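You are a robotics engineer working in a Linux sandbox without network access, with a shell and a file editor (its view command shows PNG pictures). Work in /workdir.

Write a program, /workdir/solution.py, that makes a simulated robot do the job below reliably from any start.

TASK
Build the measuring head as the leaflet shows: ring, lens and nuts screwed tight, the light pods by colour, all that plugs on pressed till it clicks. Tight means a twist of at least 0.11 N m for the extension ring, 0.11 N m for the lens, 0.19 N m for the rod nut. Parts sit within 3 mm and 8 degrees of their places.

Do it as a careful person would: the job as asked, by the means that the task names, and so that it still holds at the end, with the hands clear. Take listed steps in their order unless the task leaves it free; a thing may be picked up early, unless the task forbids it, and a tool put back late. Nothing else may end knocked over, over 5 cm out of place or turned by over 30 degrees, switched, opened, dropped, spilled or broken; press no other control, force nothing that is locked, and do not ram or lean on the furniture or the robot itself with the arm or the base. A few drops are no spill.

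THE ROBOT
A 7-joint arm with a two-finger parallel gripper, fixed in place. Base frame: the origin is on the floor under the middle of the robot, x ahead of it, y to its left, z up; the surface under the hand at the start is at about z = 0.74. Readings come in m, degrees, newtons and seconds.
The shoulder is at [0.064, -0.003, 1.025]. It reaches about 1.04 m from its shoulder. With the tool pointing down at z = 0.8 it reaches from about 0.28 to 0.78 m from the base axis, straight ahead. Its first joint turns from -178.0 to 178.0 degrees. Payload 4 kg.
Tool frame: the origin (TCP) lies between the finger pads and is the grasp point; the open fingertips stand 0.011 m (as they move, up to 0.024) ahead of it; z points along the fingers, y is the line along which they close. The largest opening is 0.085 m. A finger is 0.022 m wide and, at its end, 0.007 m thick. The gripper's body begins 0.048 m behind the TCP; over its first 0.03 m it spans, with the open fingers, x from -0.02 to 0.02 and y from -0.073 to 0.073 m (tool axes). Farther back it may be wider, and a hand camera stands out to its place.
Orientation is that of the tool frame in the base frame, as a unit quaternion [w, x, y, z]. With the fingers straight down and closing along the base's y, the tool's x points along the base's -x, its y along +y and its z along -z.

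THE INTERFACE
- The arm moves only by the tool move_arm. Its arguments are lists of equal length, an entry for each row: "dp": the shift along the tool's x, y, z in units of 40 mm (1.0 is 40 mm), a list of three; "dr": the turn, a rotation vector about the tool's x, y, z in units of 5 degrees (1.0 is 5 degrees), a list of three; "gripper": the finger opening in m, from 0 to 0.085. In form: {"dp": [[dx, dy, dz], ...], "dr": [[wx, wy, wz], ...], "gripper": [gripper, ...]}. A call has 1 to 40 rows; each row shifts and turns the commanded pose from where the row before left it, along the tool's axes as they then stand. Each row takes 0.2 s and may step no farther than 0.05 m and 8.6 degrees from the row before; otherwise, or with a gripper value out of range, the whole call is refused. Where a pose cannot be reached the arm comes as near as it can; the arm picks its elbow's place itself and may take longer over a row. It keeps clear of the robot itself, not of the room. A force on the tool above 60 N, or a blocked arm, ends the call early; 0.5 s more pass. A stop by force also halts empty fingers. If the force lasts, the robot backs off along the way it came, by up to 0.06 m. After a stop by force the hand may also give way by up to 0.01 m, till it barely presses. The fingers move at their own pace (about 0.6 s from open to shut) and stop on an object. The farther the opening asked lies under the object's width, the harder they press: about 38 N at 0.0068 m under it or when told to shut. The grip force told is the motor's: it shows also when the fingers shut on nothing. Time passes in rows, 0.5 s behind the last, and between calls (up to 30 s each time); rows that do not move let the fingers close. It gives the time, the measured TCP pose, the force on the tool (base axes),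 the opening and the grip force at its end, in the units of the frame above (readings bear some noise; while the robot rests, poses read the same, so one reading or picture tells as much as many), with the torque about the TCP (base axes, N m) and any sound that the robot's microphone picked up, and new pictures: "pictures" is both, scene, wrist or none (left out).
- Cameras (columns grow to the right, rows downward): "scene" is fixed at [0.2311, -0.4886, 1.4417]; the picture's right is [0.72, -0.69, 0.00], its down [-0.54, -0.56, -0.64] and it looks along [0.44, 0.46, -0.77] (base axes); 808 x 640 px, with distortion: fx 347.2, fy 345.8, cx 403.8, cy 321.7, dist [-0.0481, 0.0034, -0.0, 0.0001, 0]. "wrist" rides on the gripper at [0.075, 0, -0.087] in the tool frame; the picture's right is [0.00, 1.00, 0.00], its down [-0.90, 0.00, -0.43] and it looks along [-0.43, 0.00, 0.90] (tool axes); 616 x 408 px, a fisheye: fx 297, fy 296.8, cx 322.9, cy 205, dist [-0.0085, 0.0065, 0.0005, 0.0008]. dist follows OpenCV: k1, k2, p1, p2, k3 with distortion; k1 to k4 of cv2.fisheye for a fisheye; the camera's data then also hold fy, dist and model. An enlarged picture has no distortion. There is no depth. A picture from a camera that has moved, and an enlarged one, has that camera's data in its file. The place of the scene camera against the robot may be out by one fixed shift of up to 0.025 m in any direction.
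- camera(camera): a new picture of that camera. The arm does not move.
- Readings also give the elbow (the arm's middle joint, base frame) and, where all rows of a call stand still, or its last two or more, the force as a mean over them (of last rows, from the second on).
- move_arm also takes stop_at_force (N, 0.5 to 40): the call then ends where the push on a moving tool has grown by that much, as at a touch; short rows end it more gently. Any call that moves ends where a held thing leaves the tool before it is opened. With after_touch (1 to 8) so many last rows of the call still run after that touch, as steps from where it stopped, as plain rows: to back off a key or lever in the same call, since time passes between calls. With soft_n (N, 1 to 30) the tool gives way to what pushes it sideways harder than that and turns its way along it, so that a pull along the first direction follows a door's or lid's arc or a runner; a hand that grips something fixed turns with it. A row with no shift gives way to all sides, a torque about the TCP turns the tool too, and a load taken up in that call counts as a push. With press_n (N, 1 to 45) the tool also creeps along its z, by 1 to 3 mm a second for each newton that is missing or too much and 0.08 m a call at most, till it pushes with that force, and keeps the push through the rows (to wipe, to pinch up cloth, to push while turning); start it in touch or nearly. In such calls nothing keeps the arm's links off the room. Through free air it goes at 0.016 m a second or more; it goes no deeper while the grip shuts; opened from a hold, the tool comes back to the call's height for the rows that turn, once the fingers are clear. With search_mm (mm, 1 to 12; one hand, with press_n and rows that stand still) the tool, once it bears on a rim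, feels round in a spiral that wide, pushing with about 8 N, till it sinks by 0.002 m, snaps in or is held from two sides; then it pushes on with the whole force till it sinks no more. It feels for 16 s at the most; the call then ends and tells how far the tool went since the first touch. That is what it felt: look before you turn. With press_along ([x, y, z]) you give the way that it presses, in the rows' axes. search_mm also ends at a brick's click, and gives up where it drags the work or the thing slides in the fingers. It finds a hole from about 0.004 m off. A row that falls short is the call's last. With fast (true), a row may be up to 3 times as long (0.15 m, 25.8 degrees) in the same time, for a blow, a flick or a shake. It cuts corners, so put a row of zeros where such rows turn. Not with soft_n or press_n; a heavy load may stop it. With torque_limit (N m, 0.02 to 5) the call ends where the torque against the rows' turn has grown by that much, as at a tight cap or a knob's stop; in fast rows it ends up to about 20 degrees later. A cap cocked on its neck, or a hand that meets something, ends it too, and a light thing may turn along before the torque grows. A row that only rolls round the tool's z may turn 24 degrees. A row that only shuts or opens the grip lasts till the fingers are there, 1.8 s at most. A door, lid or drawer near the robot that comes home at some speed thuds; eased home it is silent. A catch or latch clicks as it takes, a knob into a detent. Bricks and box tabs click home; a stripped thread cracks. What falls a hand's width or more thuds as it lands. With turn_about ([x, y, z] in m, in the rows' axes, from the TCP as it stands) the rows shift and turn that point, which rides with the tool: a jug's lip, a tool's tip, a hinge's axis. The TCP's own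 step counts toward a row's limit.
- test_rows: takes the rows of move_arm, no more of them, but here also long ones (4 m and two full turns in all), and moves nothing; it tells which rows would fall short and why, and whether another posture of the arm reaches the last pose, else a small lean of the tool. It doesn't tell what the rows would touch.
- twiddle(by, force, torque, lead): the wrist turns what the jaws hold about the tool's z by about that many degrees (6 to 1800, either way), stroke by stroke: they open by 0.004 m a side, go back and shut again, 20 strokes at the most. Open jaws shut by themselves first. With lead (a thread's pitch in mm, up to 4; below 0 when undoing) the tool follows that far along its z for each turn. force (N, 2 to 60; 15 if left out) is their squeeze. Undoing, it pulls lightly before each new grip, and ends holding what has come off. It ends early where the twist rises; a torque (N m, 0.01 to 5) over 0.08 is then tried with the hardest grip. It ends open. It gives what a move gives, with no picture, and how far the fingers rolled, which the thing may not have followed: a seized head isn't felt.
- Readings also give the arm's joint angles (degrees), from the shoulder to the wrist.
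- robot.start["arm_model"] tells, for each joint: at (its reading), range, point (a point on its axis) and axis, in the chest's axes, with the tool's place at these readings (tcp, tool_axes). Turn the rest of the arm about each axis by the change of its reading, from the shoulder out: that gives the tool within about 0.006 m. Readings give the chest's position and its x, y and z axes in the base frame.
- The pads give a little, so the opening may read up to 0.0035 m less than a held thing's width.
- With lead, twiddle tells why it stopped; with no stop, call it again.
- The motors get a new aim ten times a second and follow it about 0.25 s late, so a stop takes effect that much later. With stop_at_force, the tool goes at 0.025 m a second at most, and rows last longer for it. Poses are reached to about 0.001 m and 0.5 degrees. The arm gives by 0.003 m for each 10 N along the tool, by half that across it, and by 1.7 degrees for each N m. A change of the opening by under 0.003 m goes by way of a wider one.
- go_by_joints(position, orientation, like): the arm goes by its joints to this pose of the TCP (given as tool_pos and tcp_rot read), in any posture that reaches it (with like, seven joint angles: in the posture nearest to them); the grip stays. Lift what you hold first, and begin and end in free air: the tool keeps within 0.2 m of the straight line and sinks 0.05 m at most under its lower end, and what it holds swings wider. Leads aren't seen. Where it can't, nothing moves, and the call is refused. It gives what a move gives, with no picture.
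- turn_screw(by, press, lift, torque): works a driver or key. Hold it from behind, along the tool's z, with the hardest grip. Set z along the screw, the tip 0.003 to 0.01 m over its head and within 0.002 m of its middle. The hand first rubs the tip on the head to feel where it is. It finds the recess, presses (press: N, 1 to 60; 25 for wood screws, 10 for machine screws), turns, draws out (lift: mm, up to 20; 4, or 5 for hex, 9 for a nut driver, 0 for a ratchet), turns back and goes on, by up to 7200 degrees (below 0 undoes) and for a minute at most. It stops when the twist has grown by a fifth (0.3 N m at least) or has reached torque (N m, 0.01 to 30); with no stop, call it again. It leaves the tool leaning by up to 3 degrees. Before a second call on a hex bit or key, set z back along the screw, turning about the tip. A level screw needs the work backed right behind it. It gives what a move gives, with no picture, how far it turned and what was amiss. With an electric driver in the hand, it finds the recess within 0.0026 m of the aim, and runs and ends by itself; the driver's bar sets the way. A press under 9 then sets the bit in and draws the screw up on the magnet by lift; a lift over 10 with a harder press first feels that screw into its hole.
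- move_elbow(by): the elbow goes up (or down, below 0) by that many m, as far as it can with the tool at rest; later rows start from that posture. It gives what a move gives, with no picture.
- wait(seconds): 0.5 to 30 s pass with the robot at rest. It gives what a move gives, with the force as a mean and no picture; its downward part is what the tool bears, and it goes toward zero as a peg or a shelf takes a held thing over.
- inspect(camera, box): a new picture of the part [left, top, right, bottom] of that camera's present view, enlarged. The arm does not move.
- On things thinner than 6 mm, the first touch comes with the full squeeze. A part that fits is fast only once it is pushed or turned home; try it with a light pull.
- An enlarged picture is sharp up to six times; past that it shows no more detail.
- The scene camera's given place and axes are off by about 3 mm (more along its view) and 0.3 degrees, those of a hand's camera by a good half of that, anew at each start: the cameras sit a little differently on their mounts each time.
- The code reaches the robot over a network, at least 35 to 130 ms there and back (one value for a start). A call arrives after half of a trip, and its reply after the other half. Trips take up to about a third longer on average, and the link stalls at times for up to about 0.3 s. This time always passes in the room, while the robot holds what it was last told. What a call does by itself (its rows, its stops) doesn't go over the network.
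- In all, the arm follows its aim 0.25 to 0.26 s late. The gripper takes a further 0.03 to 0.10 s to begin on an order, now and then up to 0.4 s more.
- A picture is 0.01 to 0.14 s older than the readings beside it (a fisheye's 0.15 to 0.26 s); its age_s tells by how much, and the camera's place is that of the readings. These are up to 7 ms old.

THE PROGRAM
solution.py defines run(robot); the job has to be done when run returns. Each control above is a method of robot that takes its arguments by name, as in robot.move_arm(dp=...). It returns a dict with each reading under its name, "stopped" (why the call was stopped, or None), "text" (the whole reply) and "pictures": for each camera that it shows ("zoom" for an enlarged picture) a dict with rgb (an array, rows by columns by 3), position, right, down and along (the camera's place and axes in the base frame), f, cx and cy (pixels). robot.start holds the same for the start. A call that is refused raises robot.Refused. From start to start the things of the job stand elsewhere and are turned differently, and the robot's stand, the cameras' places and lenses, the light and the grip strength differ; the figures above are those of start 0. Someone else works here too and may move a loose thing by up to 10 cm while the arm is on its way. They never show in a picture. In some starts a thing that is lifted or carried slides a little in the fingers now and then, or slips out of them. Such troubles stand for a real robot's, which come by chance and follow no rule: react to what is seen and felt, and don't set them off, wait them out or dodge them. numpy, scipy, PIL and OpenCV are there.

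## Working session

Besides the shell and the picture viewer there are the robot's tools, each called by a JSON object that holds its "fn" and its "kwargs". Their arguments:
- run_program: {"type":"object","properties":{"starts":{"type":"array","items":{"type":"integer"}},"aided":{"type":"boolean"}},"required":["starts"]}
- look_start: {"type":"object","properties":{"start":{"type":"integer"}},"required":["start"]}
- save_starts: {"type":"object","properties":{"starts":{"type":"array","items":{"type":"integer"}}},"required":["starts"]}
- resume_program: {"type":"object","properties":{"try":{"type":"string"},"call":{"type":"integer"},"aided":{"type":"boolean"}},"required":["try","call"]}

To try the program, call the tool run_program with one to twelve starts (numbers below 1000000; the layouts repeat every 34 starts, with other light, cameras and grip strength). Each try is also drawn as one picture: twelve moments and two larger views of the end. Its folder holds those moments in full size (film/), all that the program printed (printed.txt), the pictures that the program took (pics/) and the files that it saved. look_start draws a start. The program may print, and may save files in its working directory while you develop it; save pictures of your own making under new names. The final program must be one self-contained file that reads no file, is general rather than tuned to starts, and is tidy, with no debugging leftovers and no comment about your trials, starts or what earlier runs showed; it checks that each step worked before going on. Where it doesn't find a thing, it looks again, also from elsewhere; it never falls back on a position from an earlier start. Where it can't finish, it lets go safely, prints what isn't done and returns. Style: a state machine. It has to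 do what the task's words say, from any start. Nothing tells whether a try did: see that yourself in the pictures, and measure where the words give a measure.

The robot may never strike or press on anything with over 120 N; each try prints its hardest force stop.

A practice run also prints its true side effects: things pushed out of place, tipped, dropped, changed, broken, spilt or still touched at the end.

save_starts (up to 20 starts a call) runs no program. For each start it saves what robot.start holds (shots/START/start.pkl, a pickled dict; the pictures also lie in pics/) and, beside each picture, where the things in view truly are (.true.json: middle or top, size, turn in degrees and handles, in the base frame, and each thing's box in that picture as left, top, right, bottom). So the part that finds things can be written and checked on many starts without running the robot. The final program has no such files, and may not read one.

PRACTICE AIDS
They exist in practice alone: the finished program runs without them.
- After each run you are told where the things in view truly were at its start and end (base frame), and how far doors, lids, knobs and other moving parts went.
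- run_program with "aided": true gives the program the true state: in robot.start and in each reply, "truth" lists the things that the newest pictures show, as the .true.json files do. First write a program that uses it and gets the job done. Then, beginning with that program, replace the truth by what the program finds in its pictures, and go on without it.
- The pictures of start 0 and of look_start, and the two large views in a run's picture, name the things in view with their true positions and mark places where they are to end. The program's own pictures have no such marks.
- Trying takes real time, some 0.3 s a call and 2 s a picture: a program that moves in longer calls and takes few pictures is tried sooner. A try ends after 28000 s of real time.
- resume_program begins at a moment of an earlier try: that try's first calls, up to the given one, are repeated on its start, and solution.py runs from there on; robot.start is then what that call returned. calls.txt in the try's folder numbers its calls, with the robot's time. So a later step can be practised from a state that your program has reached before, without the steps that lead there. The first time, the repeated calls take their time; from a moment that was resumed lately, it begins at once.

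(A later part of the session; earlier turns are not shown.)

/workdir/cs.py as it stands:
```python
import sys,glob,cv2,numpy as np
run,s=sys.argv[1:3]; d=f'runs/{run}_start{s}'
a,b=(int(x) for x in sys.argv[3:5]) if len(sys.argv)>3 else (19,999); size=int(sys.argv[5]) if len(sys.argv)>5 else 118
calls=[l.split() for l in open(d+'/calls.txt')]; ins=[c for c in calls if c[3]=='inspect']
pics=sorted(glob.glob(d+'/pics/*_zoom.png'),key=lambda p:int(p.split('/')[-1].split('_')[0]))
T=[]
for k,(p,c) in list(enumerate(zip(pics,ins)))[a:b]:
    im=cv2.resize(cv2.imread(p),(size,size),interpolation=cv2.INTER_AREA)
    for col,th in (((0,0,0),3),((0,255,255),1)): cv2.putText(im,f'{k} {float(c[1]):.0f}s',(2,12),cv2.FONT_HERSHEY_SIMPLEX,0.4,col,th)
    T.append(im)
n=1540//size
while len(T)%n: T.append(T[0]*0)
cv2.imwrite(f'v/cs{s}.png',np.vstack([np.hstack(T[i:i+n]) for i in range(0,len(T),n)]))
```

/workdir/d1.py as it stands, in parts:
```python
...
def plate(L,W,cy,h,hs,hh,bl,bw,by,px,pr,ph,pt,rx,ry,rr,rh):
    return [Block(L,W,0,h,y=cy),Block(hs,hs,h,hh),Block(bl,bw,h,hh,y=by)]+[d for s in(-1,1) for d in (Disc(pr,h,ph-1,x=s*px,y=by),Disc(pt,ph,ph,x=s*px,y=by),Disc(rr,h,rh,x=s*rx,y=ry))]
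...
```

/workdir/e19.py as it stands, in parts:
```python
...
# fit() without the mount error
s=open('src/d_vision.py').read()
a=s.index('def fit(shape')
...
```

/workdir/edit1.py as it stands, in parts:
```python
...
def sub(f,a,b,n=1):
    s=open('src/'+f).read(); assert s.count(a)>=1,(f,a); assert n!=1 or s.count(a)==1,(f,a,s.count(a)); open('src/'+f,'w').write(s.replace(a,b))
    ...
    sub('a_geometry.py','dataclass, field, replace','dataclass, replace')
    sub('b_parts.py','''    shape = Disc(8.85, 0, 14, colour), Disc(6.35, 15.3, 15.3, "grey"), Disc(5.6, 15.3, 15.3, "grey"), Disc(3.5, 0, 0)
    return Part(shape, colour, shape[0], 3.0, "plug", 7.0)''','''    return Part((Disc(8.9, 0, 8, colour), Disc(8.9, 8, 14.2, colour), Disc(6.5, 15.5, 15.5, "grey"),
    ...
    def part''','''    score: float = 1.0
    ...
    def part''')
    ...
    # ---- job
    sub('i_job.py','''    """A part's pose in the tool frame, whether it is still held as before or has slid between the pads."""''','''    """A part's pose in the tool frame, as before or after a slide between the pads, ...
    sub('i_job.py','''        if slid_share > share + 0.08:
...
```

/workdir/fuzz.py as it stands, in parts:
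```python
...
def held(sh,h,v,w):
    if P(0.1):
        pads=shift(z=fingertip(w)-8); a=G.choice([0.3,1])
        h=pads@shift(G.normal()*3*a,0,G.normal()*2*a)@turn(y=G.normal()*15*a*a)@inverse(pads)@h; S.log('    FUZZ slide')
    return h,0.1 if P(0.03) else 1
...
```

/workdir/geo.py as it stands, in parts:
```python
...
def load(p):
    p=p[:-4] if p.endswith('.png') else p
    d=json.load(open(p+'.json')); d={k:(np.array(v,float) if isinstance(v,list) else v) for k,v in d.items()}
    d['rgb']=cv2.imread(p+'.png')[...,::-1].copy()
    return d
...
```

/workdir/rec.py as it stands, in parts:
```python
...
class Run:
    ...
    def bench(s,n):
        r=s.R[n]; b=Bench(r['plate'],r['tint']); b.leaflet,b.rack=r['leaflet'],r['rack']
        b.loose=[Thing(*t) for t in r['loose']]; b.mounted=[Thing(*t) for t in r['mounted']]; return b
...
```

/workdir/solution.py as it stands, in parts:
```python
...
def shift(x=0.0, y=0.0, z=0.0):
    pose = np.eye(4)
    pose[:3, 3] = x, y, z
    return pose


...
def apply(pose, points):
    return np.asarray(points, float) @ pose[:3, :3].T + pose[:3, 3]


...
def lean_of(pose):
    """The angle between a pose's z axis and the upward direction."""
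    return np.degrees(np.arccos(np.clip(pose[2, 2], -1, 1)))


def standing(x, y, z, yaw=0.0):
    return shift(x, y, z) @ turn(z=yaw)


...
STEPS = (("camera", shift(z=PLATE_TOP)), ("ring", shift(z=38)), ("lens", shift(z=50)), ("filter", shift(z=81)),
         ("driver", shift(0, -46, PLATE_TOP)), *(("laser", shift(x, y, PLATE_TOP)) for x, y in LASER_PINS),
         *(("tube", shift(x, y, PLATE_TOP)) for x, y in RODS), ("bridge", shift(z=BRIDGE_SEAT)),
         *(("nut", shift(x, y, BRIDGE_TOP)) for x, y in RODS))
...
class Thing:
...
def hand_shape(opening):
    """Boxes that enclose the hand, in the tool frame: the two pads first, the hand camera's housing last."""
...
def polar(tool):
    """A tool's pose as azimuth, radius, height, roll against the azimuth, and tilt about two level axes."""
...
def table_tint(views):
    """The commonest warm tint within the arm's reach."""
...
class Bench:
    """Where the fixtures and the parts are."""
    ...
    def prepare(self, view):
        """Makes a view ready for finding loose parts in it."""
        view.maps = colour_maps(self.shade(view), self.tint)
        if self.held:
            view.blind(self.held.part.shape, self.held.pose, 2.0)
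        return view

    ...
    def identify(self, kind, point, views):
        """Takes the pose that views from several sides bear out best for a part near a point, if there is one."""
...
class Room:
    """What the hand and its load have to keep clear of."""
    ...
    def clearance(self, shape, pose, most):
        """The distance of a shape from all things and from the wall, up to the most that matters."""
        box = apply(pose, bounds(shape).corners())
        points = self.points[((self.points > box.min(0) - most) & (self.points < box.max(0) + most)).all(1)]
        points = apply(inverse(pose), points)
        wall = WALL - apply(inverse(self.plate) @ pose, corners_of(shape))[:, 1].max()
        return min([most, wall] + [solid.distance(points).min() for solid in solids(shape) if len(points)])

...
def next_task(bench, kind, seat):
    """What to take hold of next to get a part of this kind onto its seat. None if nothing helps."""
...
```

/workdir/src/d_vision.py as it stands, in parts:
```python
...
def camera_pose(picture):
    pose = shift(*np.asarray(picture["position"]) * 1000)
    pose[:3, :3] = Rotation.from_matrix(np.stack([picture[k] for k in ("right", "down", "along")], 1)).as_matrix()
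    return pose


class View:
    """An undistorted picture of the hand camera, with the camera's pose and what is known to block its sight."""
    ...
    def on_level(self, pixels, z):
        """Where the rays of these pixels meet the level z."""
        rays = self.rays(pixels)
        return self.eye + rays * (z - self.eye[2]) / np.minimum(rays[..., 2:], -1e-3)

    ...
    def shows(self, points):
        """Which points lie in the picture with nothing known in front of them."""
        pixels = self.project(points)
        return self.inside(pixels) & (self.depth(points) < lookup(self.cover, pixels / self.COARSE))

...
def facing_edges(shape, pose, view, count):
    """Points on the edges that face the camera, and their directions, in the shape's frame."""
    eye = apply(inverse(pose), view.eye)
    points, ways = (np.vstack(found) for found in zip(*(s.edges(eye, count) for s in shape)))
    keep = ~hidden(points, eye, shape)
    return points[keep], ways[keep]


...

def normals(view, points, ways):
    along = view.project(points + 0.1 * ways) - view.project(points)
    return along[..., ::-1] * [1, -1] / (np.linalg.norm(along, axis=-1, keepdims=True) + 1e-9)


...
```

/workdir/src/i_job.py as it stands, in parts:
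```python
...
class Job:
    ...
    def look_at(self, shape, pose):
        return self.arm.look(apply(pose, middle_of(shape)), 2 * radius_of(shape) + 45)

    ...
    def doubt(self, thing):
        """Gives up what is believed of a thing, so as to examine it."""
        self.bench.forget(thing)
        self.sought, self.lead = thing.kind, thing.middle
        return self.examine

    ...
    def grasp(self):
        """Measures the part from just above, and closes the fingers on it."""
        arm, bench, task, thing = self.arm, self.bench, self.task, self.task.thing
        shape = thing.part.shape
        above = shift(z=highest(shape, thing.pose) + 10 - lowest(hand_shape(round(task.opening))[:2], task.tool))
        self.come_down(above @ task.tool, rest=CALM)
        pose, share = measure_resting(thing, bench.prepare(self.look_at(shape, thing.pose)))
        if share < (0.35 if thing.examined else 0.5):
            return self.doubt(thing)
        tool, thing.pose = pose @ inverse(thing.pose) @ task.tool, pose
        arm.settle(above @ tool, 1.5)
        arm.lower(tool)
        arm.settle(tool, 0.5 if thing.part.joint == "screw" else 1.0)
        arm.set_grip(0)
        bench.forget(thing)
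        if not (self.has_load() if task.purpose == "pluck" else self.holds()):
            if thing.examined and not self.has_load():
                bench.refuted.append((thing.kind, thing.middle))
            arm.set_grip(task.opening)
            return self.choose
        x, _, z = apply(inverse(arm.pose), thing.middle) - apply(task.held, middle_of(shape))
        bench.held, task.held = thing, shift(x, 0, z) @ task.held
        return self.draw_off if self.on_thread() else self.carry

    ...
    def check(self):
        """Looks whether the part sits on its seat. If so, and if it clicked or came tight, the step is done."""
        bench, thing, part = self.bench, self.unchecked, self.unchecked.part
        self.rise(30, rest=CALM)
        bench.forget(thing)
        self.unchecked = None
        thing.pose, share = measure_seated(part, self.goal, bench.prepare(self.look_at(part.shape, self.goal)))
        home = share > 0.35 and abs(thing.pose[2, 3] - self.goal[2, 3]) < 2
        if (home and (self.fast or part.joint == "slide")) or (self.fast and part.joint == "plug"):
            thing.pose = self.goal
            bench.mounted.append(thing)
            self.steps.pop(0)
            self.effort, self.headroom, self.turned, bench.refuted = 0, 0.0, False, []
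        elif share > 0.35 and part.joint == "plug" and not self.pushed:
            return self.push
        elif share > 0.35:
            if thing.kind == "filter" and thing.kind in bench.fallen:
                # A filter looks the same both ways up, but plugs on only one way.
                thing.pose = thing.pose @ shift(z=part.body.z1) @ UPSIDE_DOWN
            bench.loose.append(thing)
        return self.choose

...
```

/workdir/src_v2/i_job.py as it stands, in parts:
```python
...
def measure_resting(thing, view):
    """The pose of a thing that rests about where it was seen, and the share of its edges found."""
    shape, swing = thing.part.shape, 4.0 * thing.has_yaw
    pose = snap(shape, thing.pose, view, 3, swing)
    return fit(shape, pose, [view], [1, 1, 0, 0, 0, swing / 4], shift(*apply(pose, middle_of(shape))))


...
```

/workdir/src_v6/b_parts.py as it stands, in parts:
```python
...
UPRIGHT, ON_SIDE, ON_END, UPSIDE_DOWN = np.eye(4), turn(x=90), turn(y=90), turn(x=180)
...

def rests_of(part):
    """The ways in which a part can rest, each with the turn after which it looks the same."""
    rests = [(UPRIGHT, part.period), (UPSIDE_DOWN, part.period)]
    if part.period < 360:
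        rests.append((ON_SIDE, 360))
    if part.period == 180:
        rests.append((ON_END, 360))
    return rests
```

```bash
cd /workdir && cat src/g_bench.py; awk '$2>744 && $2<785' runs/039_start232/calls.txt | tr '\n' ';'
```

```text
# ---------------------------------------------------------------- what is known of the bench

class Bench:
    """Where the fixtures and the parts are."""
    SEARCH_ORDER = ("bridge", "camera", "lens", "filter", "driver", "nut", "ring", "laser", "red pod", "green pod",
                    "blue pod", "white pod", "tube")

    def __init__(self, plate, tint):
        self.plate, self.tint = plate, tint
        self.leaflet = self.rack = self.held = None
        self.loose, self.mounted, self.last_seen = [], [], {}
        self.refuted = []  # the kinds and points at which a close look has shown nothing
        self.fallen = set()  # the kinds of which a part has left the fingers and may lie anyhow

    def fixtures(self, without=()):
        known = [(PLATE, self.plate), (RACK, self.rack)] + [(t.part.shape, t.pose)
                                                            for t in self.mounted if t not in without]
        if self.leaflet is not None:
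            known.append(((LEAFLET,), self.leaflet @ LEAFLET_LEAN))
        return [(shape, pose) for shape, pose in known if pose is not None]

    def supports(self):
        """The flat tops that parts can rest on, from the highest down, each with its pose."""
        tops = [(t.part.body, t.pose) for t in self.mounted if t.kind == "bridge"]
        tops += [(PLATE_SLAB[0], self.plate), (RACK_SLAB[0], self.rack), (BENCH, self.plate)]
        return [(top, pose) for top, pose in tops if pose is not None]

    def admits(self, points):
        """Which points lie over the bench, but not under the leaflet."""
        return (over(BENCH, self.plate, points) < -12) & (over(LEAFLET_STAND, self.leaflet, points) > 4)

    def missing(self):
        """The kinds of which not all parts are accounted for."""
        kinds = [t.kind for t in self.loose + self.mounted + [self.held] if t]
        return [kind for kind, part in PARTS.items() if kinds.count(kind) < part.count]

    def shade(self, view):
        """Notes in a view what the fixtures hide."""
        for shape, pose in self.fixtures():
            view.blind(shape, pose, 6.0 if LEAFLET in shape else 1.0)
        return view

    def prepare(self, view):
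        """Makes a view ready for finding loose parts in it."""
        view.maps = colour_maps(self.shade(view), self.tint)
        if self.held:
            view.blind(self.held.part.shape, self.held.pose, 2.0)
        return view

    def footholds(self, kind, view):
        """The points on the supports near which the view has the colour of this kind."""
        part = PARTS[kind]
        supports = [(top, pose) for top, pose in self.supports()[-1 if kind == "bridge" else 0:]
                    if top.colour != part.key]

        def admits(pixels):
            return np.any([view.open_to(pixels, pose[2, 3] + top.z1 + 3,
                                        lambda points: over(top, pose, points) < margin)
                           for top, pose in supports for margin in [-12 if top is BENCH else 3]], 0)

        for pixel in spots(view, part.key, bounds(part.shape).width, 0.1, admits):
            for top, pose in supports:
                level = pose[2, 3] + top.z1
                point = np.array([*view.on_level(pixel, level + min(middle_of(part.shape)[2], 20))[:2], level])
                if over(top, pose, point) < 8:
                    yield point
                if over(top, pose, point) < -8:
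                    break

    def search_rack(self, views):
        """Finds the rack and the tubes on it, by which it is told from other grey slabs."""
        for rack in find_racks(views, self.admits) if self.rack is None else [self.rack]:
            tubes = racked_tubes(rack, views)
            if tubes:
                self.rack = rack
                self.adopt(tubes, 0.42, [self.shade(view) for view in views])
                break

    def candidates(self, kind, views, rests):
        """The things of this kind that the views may show, at rest in one of these ways."""
        things = [thing for view in views for point in self.footholds(kind, view)
                  for thing in guesses(kind, point, view, rests)]
        for (top, pose), view in product(self.supports(), views) if kind in self.fallen else ():
            if top.colour == PARTS[kind].key and view.inside(view.project(apply(pose, top.skin(30)))).mean() > 0.1:
                things += outlined(kind, top, pose, view, rests)
        return things

    def search(self, views):
        """Looks for the missing parts in these views: first for plain upright ones, then for all.

        Spare finds are kept too, till a nearer look tells which are true."""
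        if "tube" in self.missing():
            self.search_rack(views)
        found = []
        for least, count in ((0.42, 1), (0.25, 4)):
            for kind in self.SEARCH_ORDER:
                if kind in self.missing():
                    things = self.candidates(kind, views, rests_of(PARTS[kind])[:count])
                    self.adopt(things, least, views)
                    found += things
        self.adopt(found, 0.45, views, spare=True)

    def identify(self, kind, point, views):
        """Takes the pose that views from several sides bear out best for a part near a point, if there is one."""
        part, found = PARTS[kind], [(0.0, 0.0, None)]
        plain = self.candidates(kind, views, rests_of(part))
        plain += racked_tubes(self.rack, views) if kind == "tube" and self.rack is not None else []
        fits = [(1.0, *measure_resting(thing, *views)) for thing in plain
                if np.linalg.norm(thing.middle - point) < 30 + radius_of(part.shape)]
        for weight, pose, share in fits + [(0.9, *trial) for trial in tumbled(part, point, views, self.supports())]:
            sunk = -min(top.distance(apply(inverse(at) @ pose, skin_of(part.shape))).min()
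                        for top, at in self.supports())
            if sunk < 2.5 and self.admits(apply(pose, middle_of(part.shape))):
                colour = np.mean([best_by_colour(part.shape, pose, view, 0)[0] for view in views])
                found.append((weight * share * max(colour, 0.65 * (part.key == "grey")), share, pose))
        merit, share, pose = max(found, key=lambda trial: trial[0])
        if share > 0.48 and merit > 0.35:
            self.loose.append(Thing(kind, pose, examined=True))
        else:
            self.refuted.append((kind, point))

    def lead(self, kind, view):
        """The point where the view has most of this kind's colour that nothing known accounts for, or None."""
        part = PARTS[kind]
        known = self.fixtures() + [(thing.part.shape, thing.pose) for thing in self.loose]

        def admits(pixels):
            alike = [view.cast([solid for solid in shape if solid.colour in (part.key, "")], pose, pixels, 2.0)[1]
                     for shape, pose in known]
            past_hand = lookup(view.cover, pixels / view.COARSE) > 160
            return (np.max(alike, 0) < 0) & past_hand & self.admits(view.on_level(pixels, TABLE))

        for pixel in spots(view, part.key, bounds(part.shape).width, 0.15, admits):
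            depth = min(lookup(view.cover, pixel / view.COARSE), view.depth(view.on_level(pixel, TABLE)))
            point = view.eye + view.rays(pixel) * (depth - 12)
            if not self.is_refuted(kind, point):
                return point
        return None

    def is_refuted(self, kind, point):
        return any(np.linalg.norm(point - place) < 20 for other, place in self.refuted if other == kind)

    def has_room(self, thing):
        """Whether a thing can be there: on the bench, and neither in another one nor on a fitting or a seat's ring."""
        foot = np.array([*thing.middle[:2], lowest(thing.part.shape, thing.pose)])
        fittings = [(solid, self.plate) for solid in PLATE_TABS + PLATE_FITTINGS]
        fittings += [(Disc(8, 9, 16, "", x, y), t.pose)
                     for t in self.mounted if t.kind == "bridge" for x, y in POD_PINS]
        return (self.admits(foot) and not any(overlap(thing, other) for other in self.loose + self.mounted)
                and all(solid.distance(apply(inverse(pose), foot + [0, 0, 2])) > 2 for solid, pose in fittings))

    def adopt(self, things, least, views, spare=False):
        """Takes the best of these things: as many as are missing, or with spare all that have room."""
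        for thing in sorted(things, key=lambda thing: -thing.score):
            wanted = spare or thing.kind in self.missing()
            if (wanted and thing.score > least and not self.is_refuted(thing.kind, thing.middle)
                    and self.has_room(thing)):
                self.loose.append(thing)
                for view in views:
                    view.blind(thing.part.shape, thing.pose, 2.5)

    def forget(self, thing):
        self.loose.remove(thing)
        self.last_seen[thing.kind] = thing.middle

    def refresh(self, view):
        """Checks the loose parts that a view shows, and looks for those that are missing."""
        self.prepare(view)
        for thing in sorted(self.loose, key=lambda thing: view.depth(thing.middle)):
            shape = thing.part.shape
            if view.shows(apply(thing.pose, skin_of(shape))).mean() > 0.9 and view.scale(thing.middle) > 1:
                pose = snap(shape, thing.pose, view, 4.5, 5 if thing.has_yaw else 0)
                thing.score = max(judged(thing.kind, pose, view).score, edge_score(shape, pose, view) - 0.15)
                if thing.score < 0.22:
                    self.forget(thing)
                    continue
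                thing.pose = pose
            view.blind(shape, thing.pose, 2.0)
        self.search([view])
351 745.0 s move_arm;352 745.1 s inspect;353 747.8 s move_arm;354 747.9 s inspect;355 751.5 s move_arm;356 751.5 s inspect;357 753.1 s move_arm;358 754.9 s move_arm;359 754.9 s inspect;360 759.1 s move_arm;361 759.1 s inspect;362 763.3 s move_arm;363 763.4 s inspect;364 778.7 s move_arm;365 778.8 s inspect;366 782.8 s move_arm;367 782.9 s inspect;368 784.4 s move_arm;
```

```bash
cd /workdir && export OMP_NUM_THREADS=1 && python - <<'E'
from edit1 import sub
sub('d_vision.py','''def normals(view, points, ways):''','''def mostly_hidden(shape, pose, view):
    return view.shows(apply(pose, facing_edges(shape, pose, view, 40)[0])).mean() < 0.5


def normals(view, points, ways):''')
sub('i_job.py','''        """Measures the part from just above, and closes the fingers on it."""
''','''        """Measures the part from just above, and closes the fingers on it.

        Where it is hidden from there, or that look keeps failing, what was measured from several sides has to do."""
''')
sub('i_job.py','''        pose, share = measure_resting(thing, bench.prepare(self.look_at(shape, thing.pose)))
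        if share < (0.35 if thing.examined else 0.5):
            return self.doubt(thing)
''','''        view = bench.prepare(self.look_at(shape, thing.pose))
        pose, share = measure_resting(thing, view)
        if share < (0.35 if thing.examined else 0.5):
            if not (thing.examined and (mostly_hidden(shape, thing.pose, view) or self.effort > 8)):
                return self.doubt(thing)
            pose = thing.pose
''')
E
sh mk.sh; awk 'length>120' solution.py; cat > t232.py <<'E'
import glob,json,cv2
from solution import *
d='runs/039_start232'
pics=sorted(glob.glob(d+'/pics/*_zoom.png'),key=lambda p:int(p.split('/')[-1].split('_')[0]))
def view(k,w=35):
    p=json.load(open(pics[k][:-3]+'json')); p['rgb']=cv2.imread(pics[k])[...,::-1].copy(); return View(p,camera_pose(p),w,np.zeros(6))
tint=table_tint([view(k,85) for k in range(12)])
b=Bench(standing(490,-48.3,740,-90),tint); b.leaflet=standing(735,55,740,-82)
b.mounted=[Thing(k,b.plate@s) for k,s in STEPS[:10]]
nut=Thing('nut',standing(446,-183,740))
for k in (105,110,125,130,185,190):
    v=b.prepare(view(k)); sh=nut.part.shape
    print(k,'in sight %.2f'%v.shows(apply(nut.pose,facing_edges(sh,nut.pose,v,40)[0])).mean(),mostly_hidden(sh,nut.pose,v),'share %.2f'%measure_resting(nut,v)[1])
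for k in (106,111,116):
    b.loose=[]; b.identify('nut',nut.middle,[b.prepare(view(k+i)) for i in range(3)]); print([(t.pose[:3,3].round(1),round(lean_of(t.pose),1)) for t in b.loose])
t=next_task(b,'nut',b.plate@STEPS[10][1]); print(t.purpose,polar(t.tool).round(1),t.opening,t.held[:3,3].round(1),'clearance',Room(b).clearance(hand_shape(round(t.opening)),t.tool,20))
E
timeout 300 python t232.py; python cs.py 039 230
```

```text
105 in sight 0.01 True share 0.00
110 in sight 0.04 True share 0.00
125 in sight 0.07 True share 1.00
130 in sight 0.03 True share 1.00
185 in sight 0.07 True share 1.00
190 in sight 0.07 True share 1.00
[(array([ 447.3, -182.4,  745. ]), np.float64(4.4))]
[(array([ 446.6, -182.5,  744.8]), np.float64(0.6))]
[(array([ 447.2, -182.3,  744.7]), np.float64(4.2))]
mount [-25.5 427.9 772.5 -79.5  -0.   -0. ] 34.49999999999999 [-2.2  0.  27.8] clearance 3.8199090813567977
```

View /workdir/v/cs230.png

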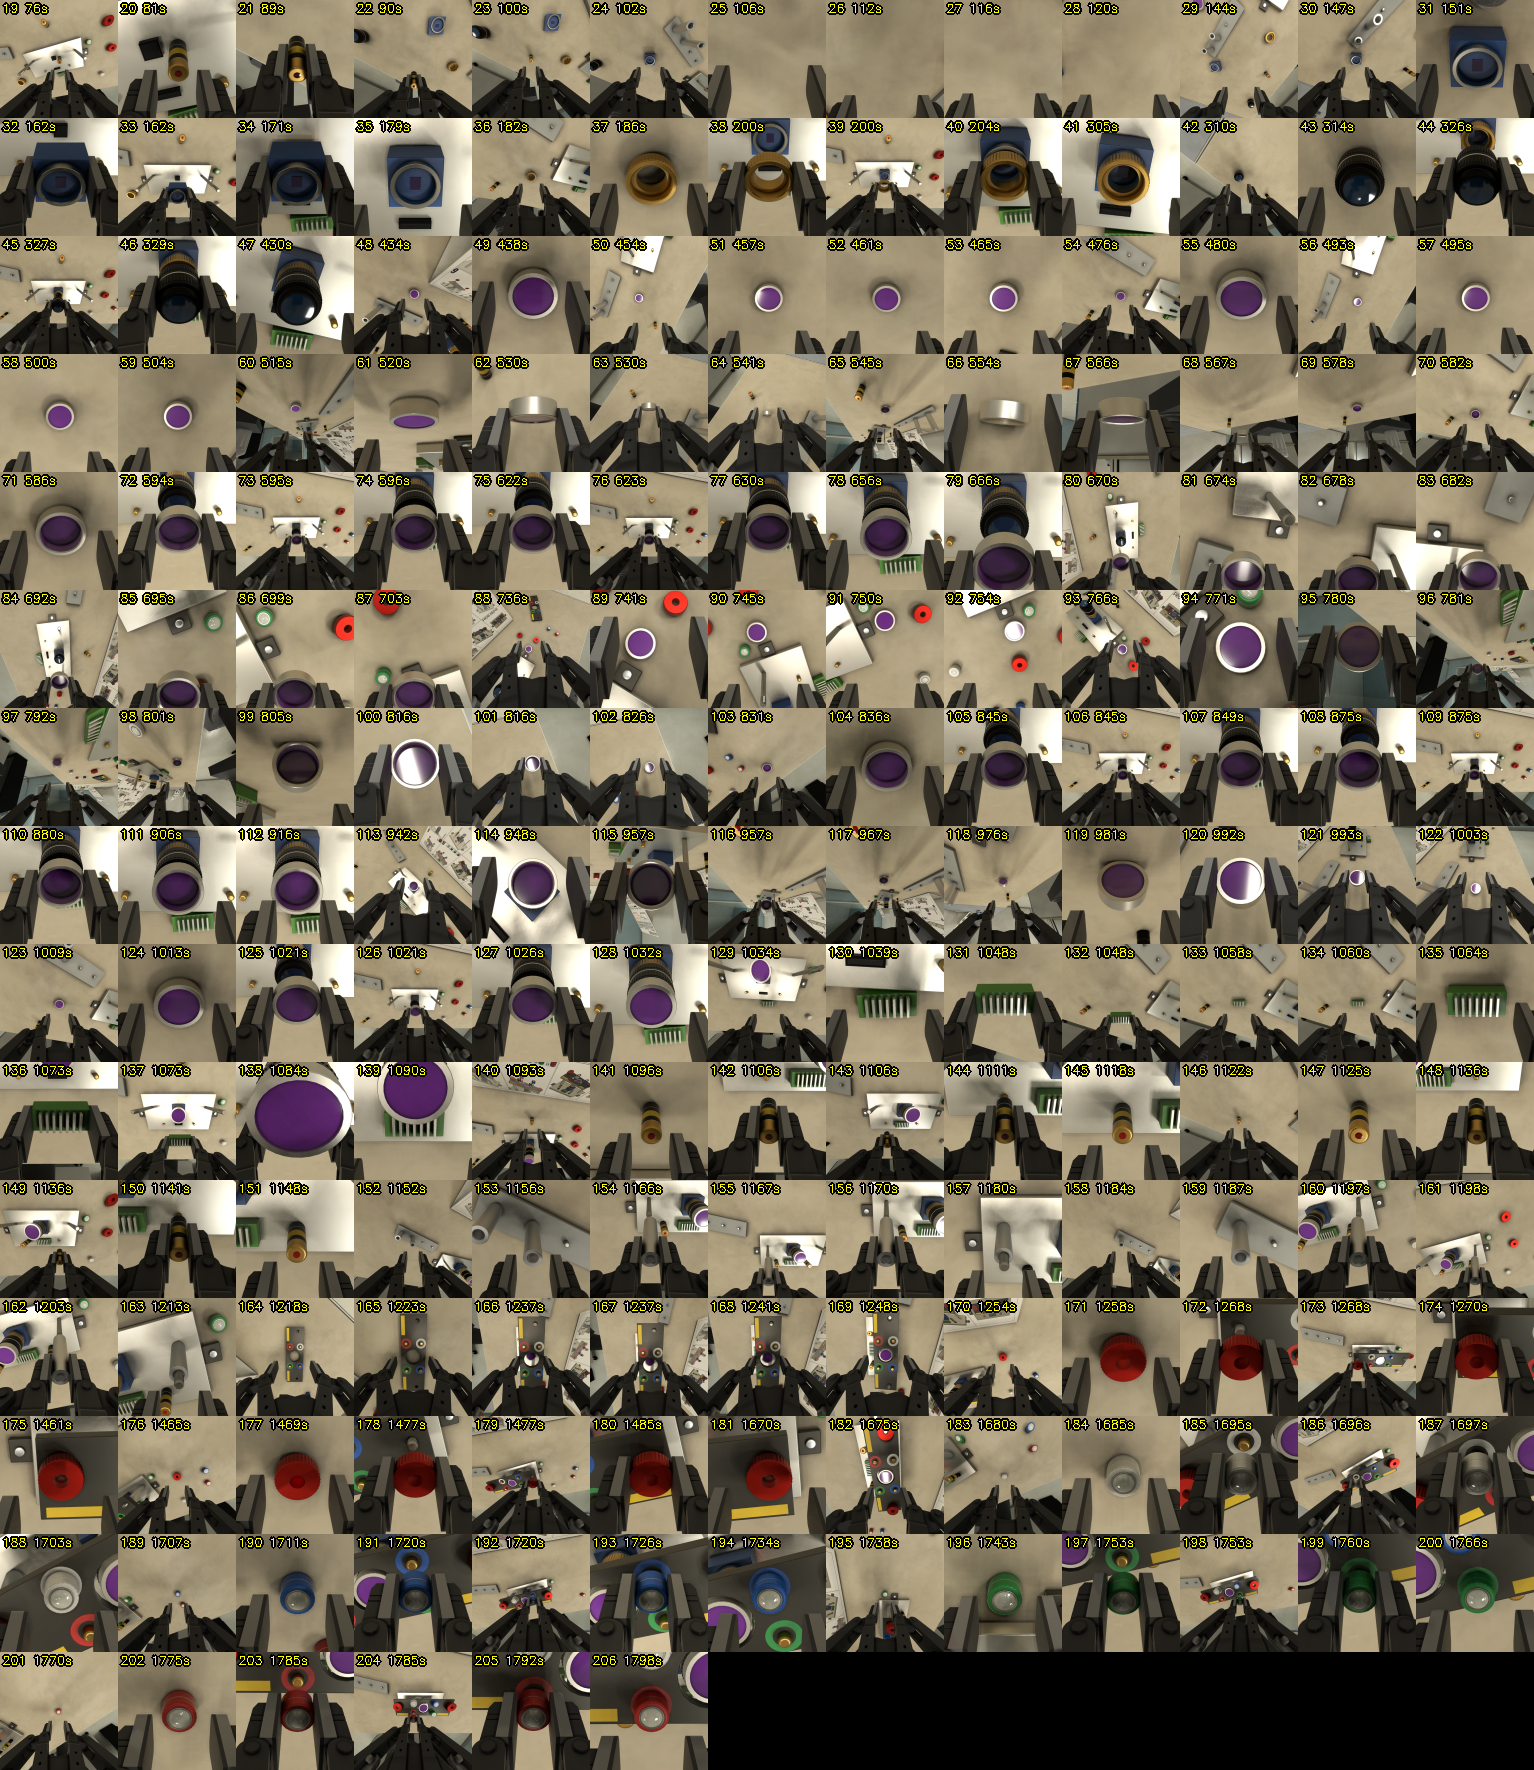

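```bash
cd /workdir && export OMP_NUM_THREADS=1 && python - <<'E'
from edit1 import sub
sub('d_vision.py','.mean() < 0.5\n\n\ndef normals','.mean() < 0.3\n\n\ndef normals')
sub('i_job.py','''        if share < (0.35 if thing.examined else 0.5):
            if not (thing.examined and (mostly_hidden(shape, thing.pose, view) or self.effort > 8)):
                return self.doubt(thing)
            pose = thing.pose
''','''        unsure = share < (0.35 if thing.examined else 0.5)
        if thing.examined and (mostly_hidden(shape, thing.pose, view) or (unsure and self.effort > 8)):
            pose = thing.pose
        elif unsure:
            return self.doubt(thing)
''')
sub('b_parts.py','''def rests_of(part):''','''def turned_over(part, pose):
    return pose @ shift(z=part.body.z1) @ UPSIDE_DOWN


def rests_of(part):''')
sub('i_job.py','thing.pose = thing.pose @ shift(z=part.body.z1) @ UPSIDE_DOWN','thing.pose = turned_over(part, thing.pose)')
sub('g_bench.py','''        if share > 0.48 and merit > 0.35:
''','''        if share > 0.48 and merit > 0.35:
            if kind == "filter" and lean_of(pose) > 135:
                # A filter looks the same both ways up, so it is first tried the way it lies.
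                pose = turned_over(part, pose)
''')
E
sh mk.sh; awk 'length>120' solution.py; cat >> t232.py <<'E'
d='runs/039_start230'
pics=sorted(glob.glob(d+'/pics/*_zoom.png'),key=lambda p:int(p.split('/')[-1].split('_')[0]))
b=Bench(standing(486.3,348,740,-45),table_tint([view(k,85) for k in range(12)])); b.leaflet=standing(640,500,740,-45); b.fallen={'filter'}
for k in (51,57):
    vs=[b.prepare(view(k+i,41)) for i in range(3)]; b.loose=[]
    b.identify('filter',vs[1].on_level(np.array(vs[1].rgb.shape[1::-1])/2,745),vs); print(k,[(t.pose[:3,3].round(1),round(lean_of(t.pose),1)) for t in b.loose])
E
timeout 200 python t232.py; sh mk.sh devlog.py; (timeout 200 python mock.py 55 | tail -1) & timeout 200 sh fz.sh 12 1 42 63; wait; sh mk.sh; cp solution.py final_v2.py; diff final_v1.py final_v2.py
```

```text
105 in sight 0.01 True share 0.00
110 in sight 0.04 True share 0.00
125 in sight 0.07 True share 1.00
130 in sight 0.03 True share 1.00
185 in sight 0.07 True share 1.00
190 in sight 0.07 True share 1.00
[(array([ 447.3, -182.4,  745. ]), np.float64(4.4))]
[(array([ 446.6, -182.5,  744.8]), np.float64(0.6))]
[(array([ 447.2, -182.3,  744.7]), np.float64(4.2))]
mount [-25.5 427.9 772.5 -79.5  -0.   -0. ] 34.49999999999999 [-2.2  0.  27.8] clearance 3.8199090813567977
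51 [(array([313.8, 464.7, 743.4]), np.float64(1.9))]
57 [(array([306.3, 468.4, 743.2]), np.float64(2.0))]
The measuring head is built.
42 12 The measuring head is built. 2695 c1055 END real 59 s cpu 54 pics 333
63 12 Not done: one of these may have come unplugged: camera, filter 3393 c1233 END real 118 s cpu 112 pics 395
357a358,361
> def turned_over(part, pose):
>     return pose @ shift(z=part.body.z1) @ UPSIDE_DOWN
> 
> 
568a573,576
> def mostly_hidden(shape, pose, view):
>     return view.shows(apply(pose, facing_edges(shape, pose, view, 40)[0])).mean() < 0.3
> 
> 
1254a1263,1265
>             if kind == "filter" and lean_of(pose) > 135:
>                 # A filter looks the same both ways up, so it is first tried the way it lies.
>                 pose = turned_over(part, pose)
2026c2037,2039
<         """Measures the part from just above, and closes the fingers on it."""
---
>         """Measures the part from just above, and closes the fingers on it.
> 
>         Where it is hidden from there, or that look keeps failing, what was measured from several sides has to do."""
2031,2032c2044,2049
<         pose, share = measure_resting(thing, bench.prepare(self.look_at(shape, thing.pose)))
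<         if share < (0.35 if thing.examined else 0.5):
---
>         view = bench.prepare(self.look_at(shape, thing.pose))
>         pose, share = measure_resting(thing, view)
>         unsure = share < (0.35 if thing.examined else 0.5)
>         if thing.examined and (mostly_hidden(shape, thing.pose, view) or (unsure and self.effort > 8)):
>             pose = thing.pose
>         elif unsure:
2213c2230
<                 thing.pose = thing.pose @ shift(z=part.body.z1) @ UPSIDE_DOWN
---
>                 thing.pose = turned_over(part, thing.pose)
```

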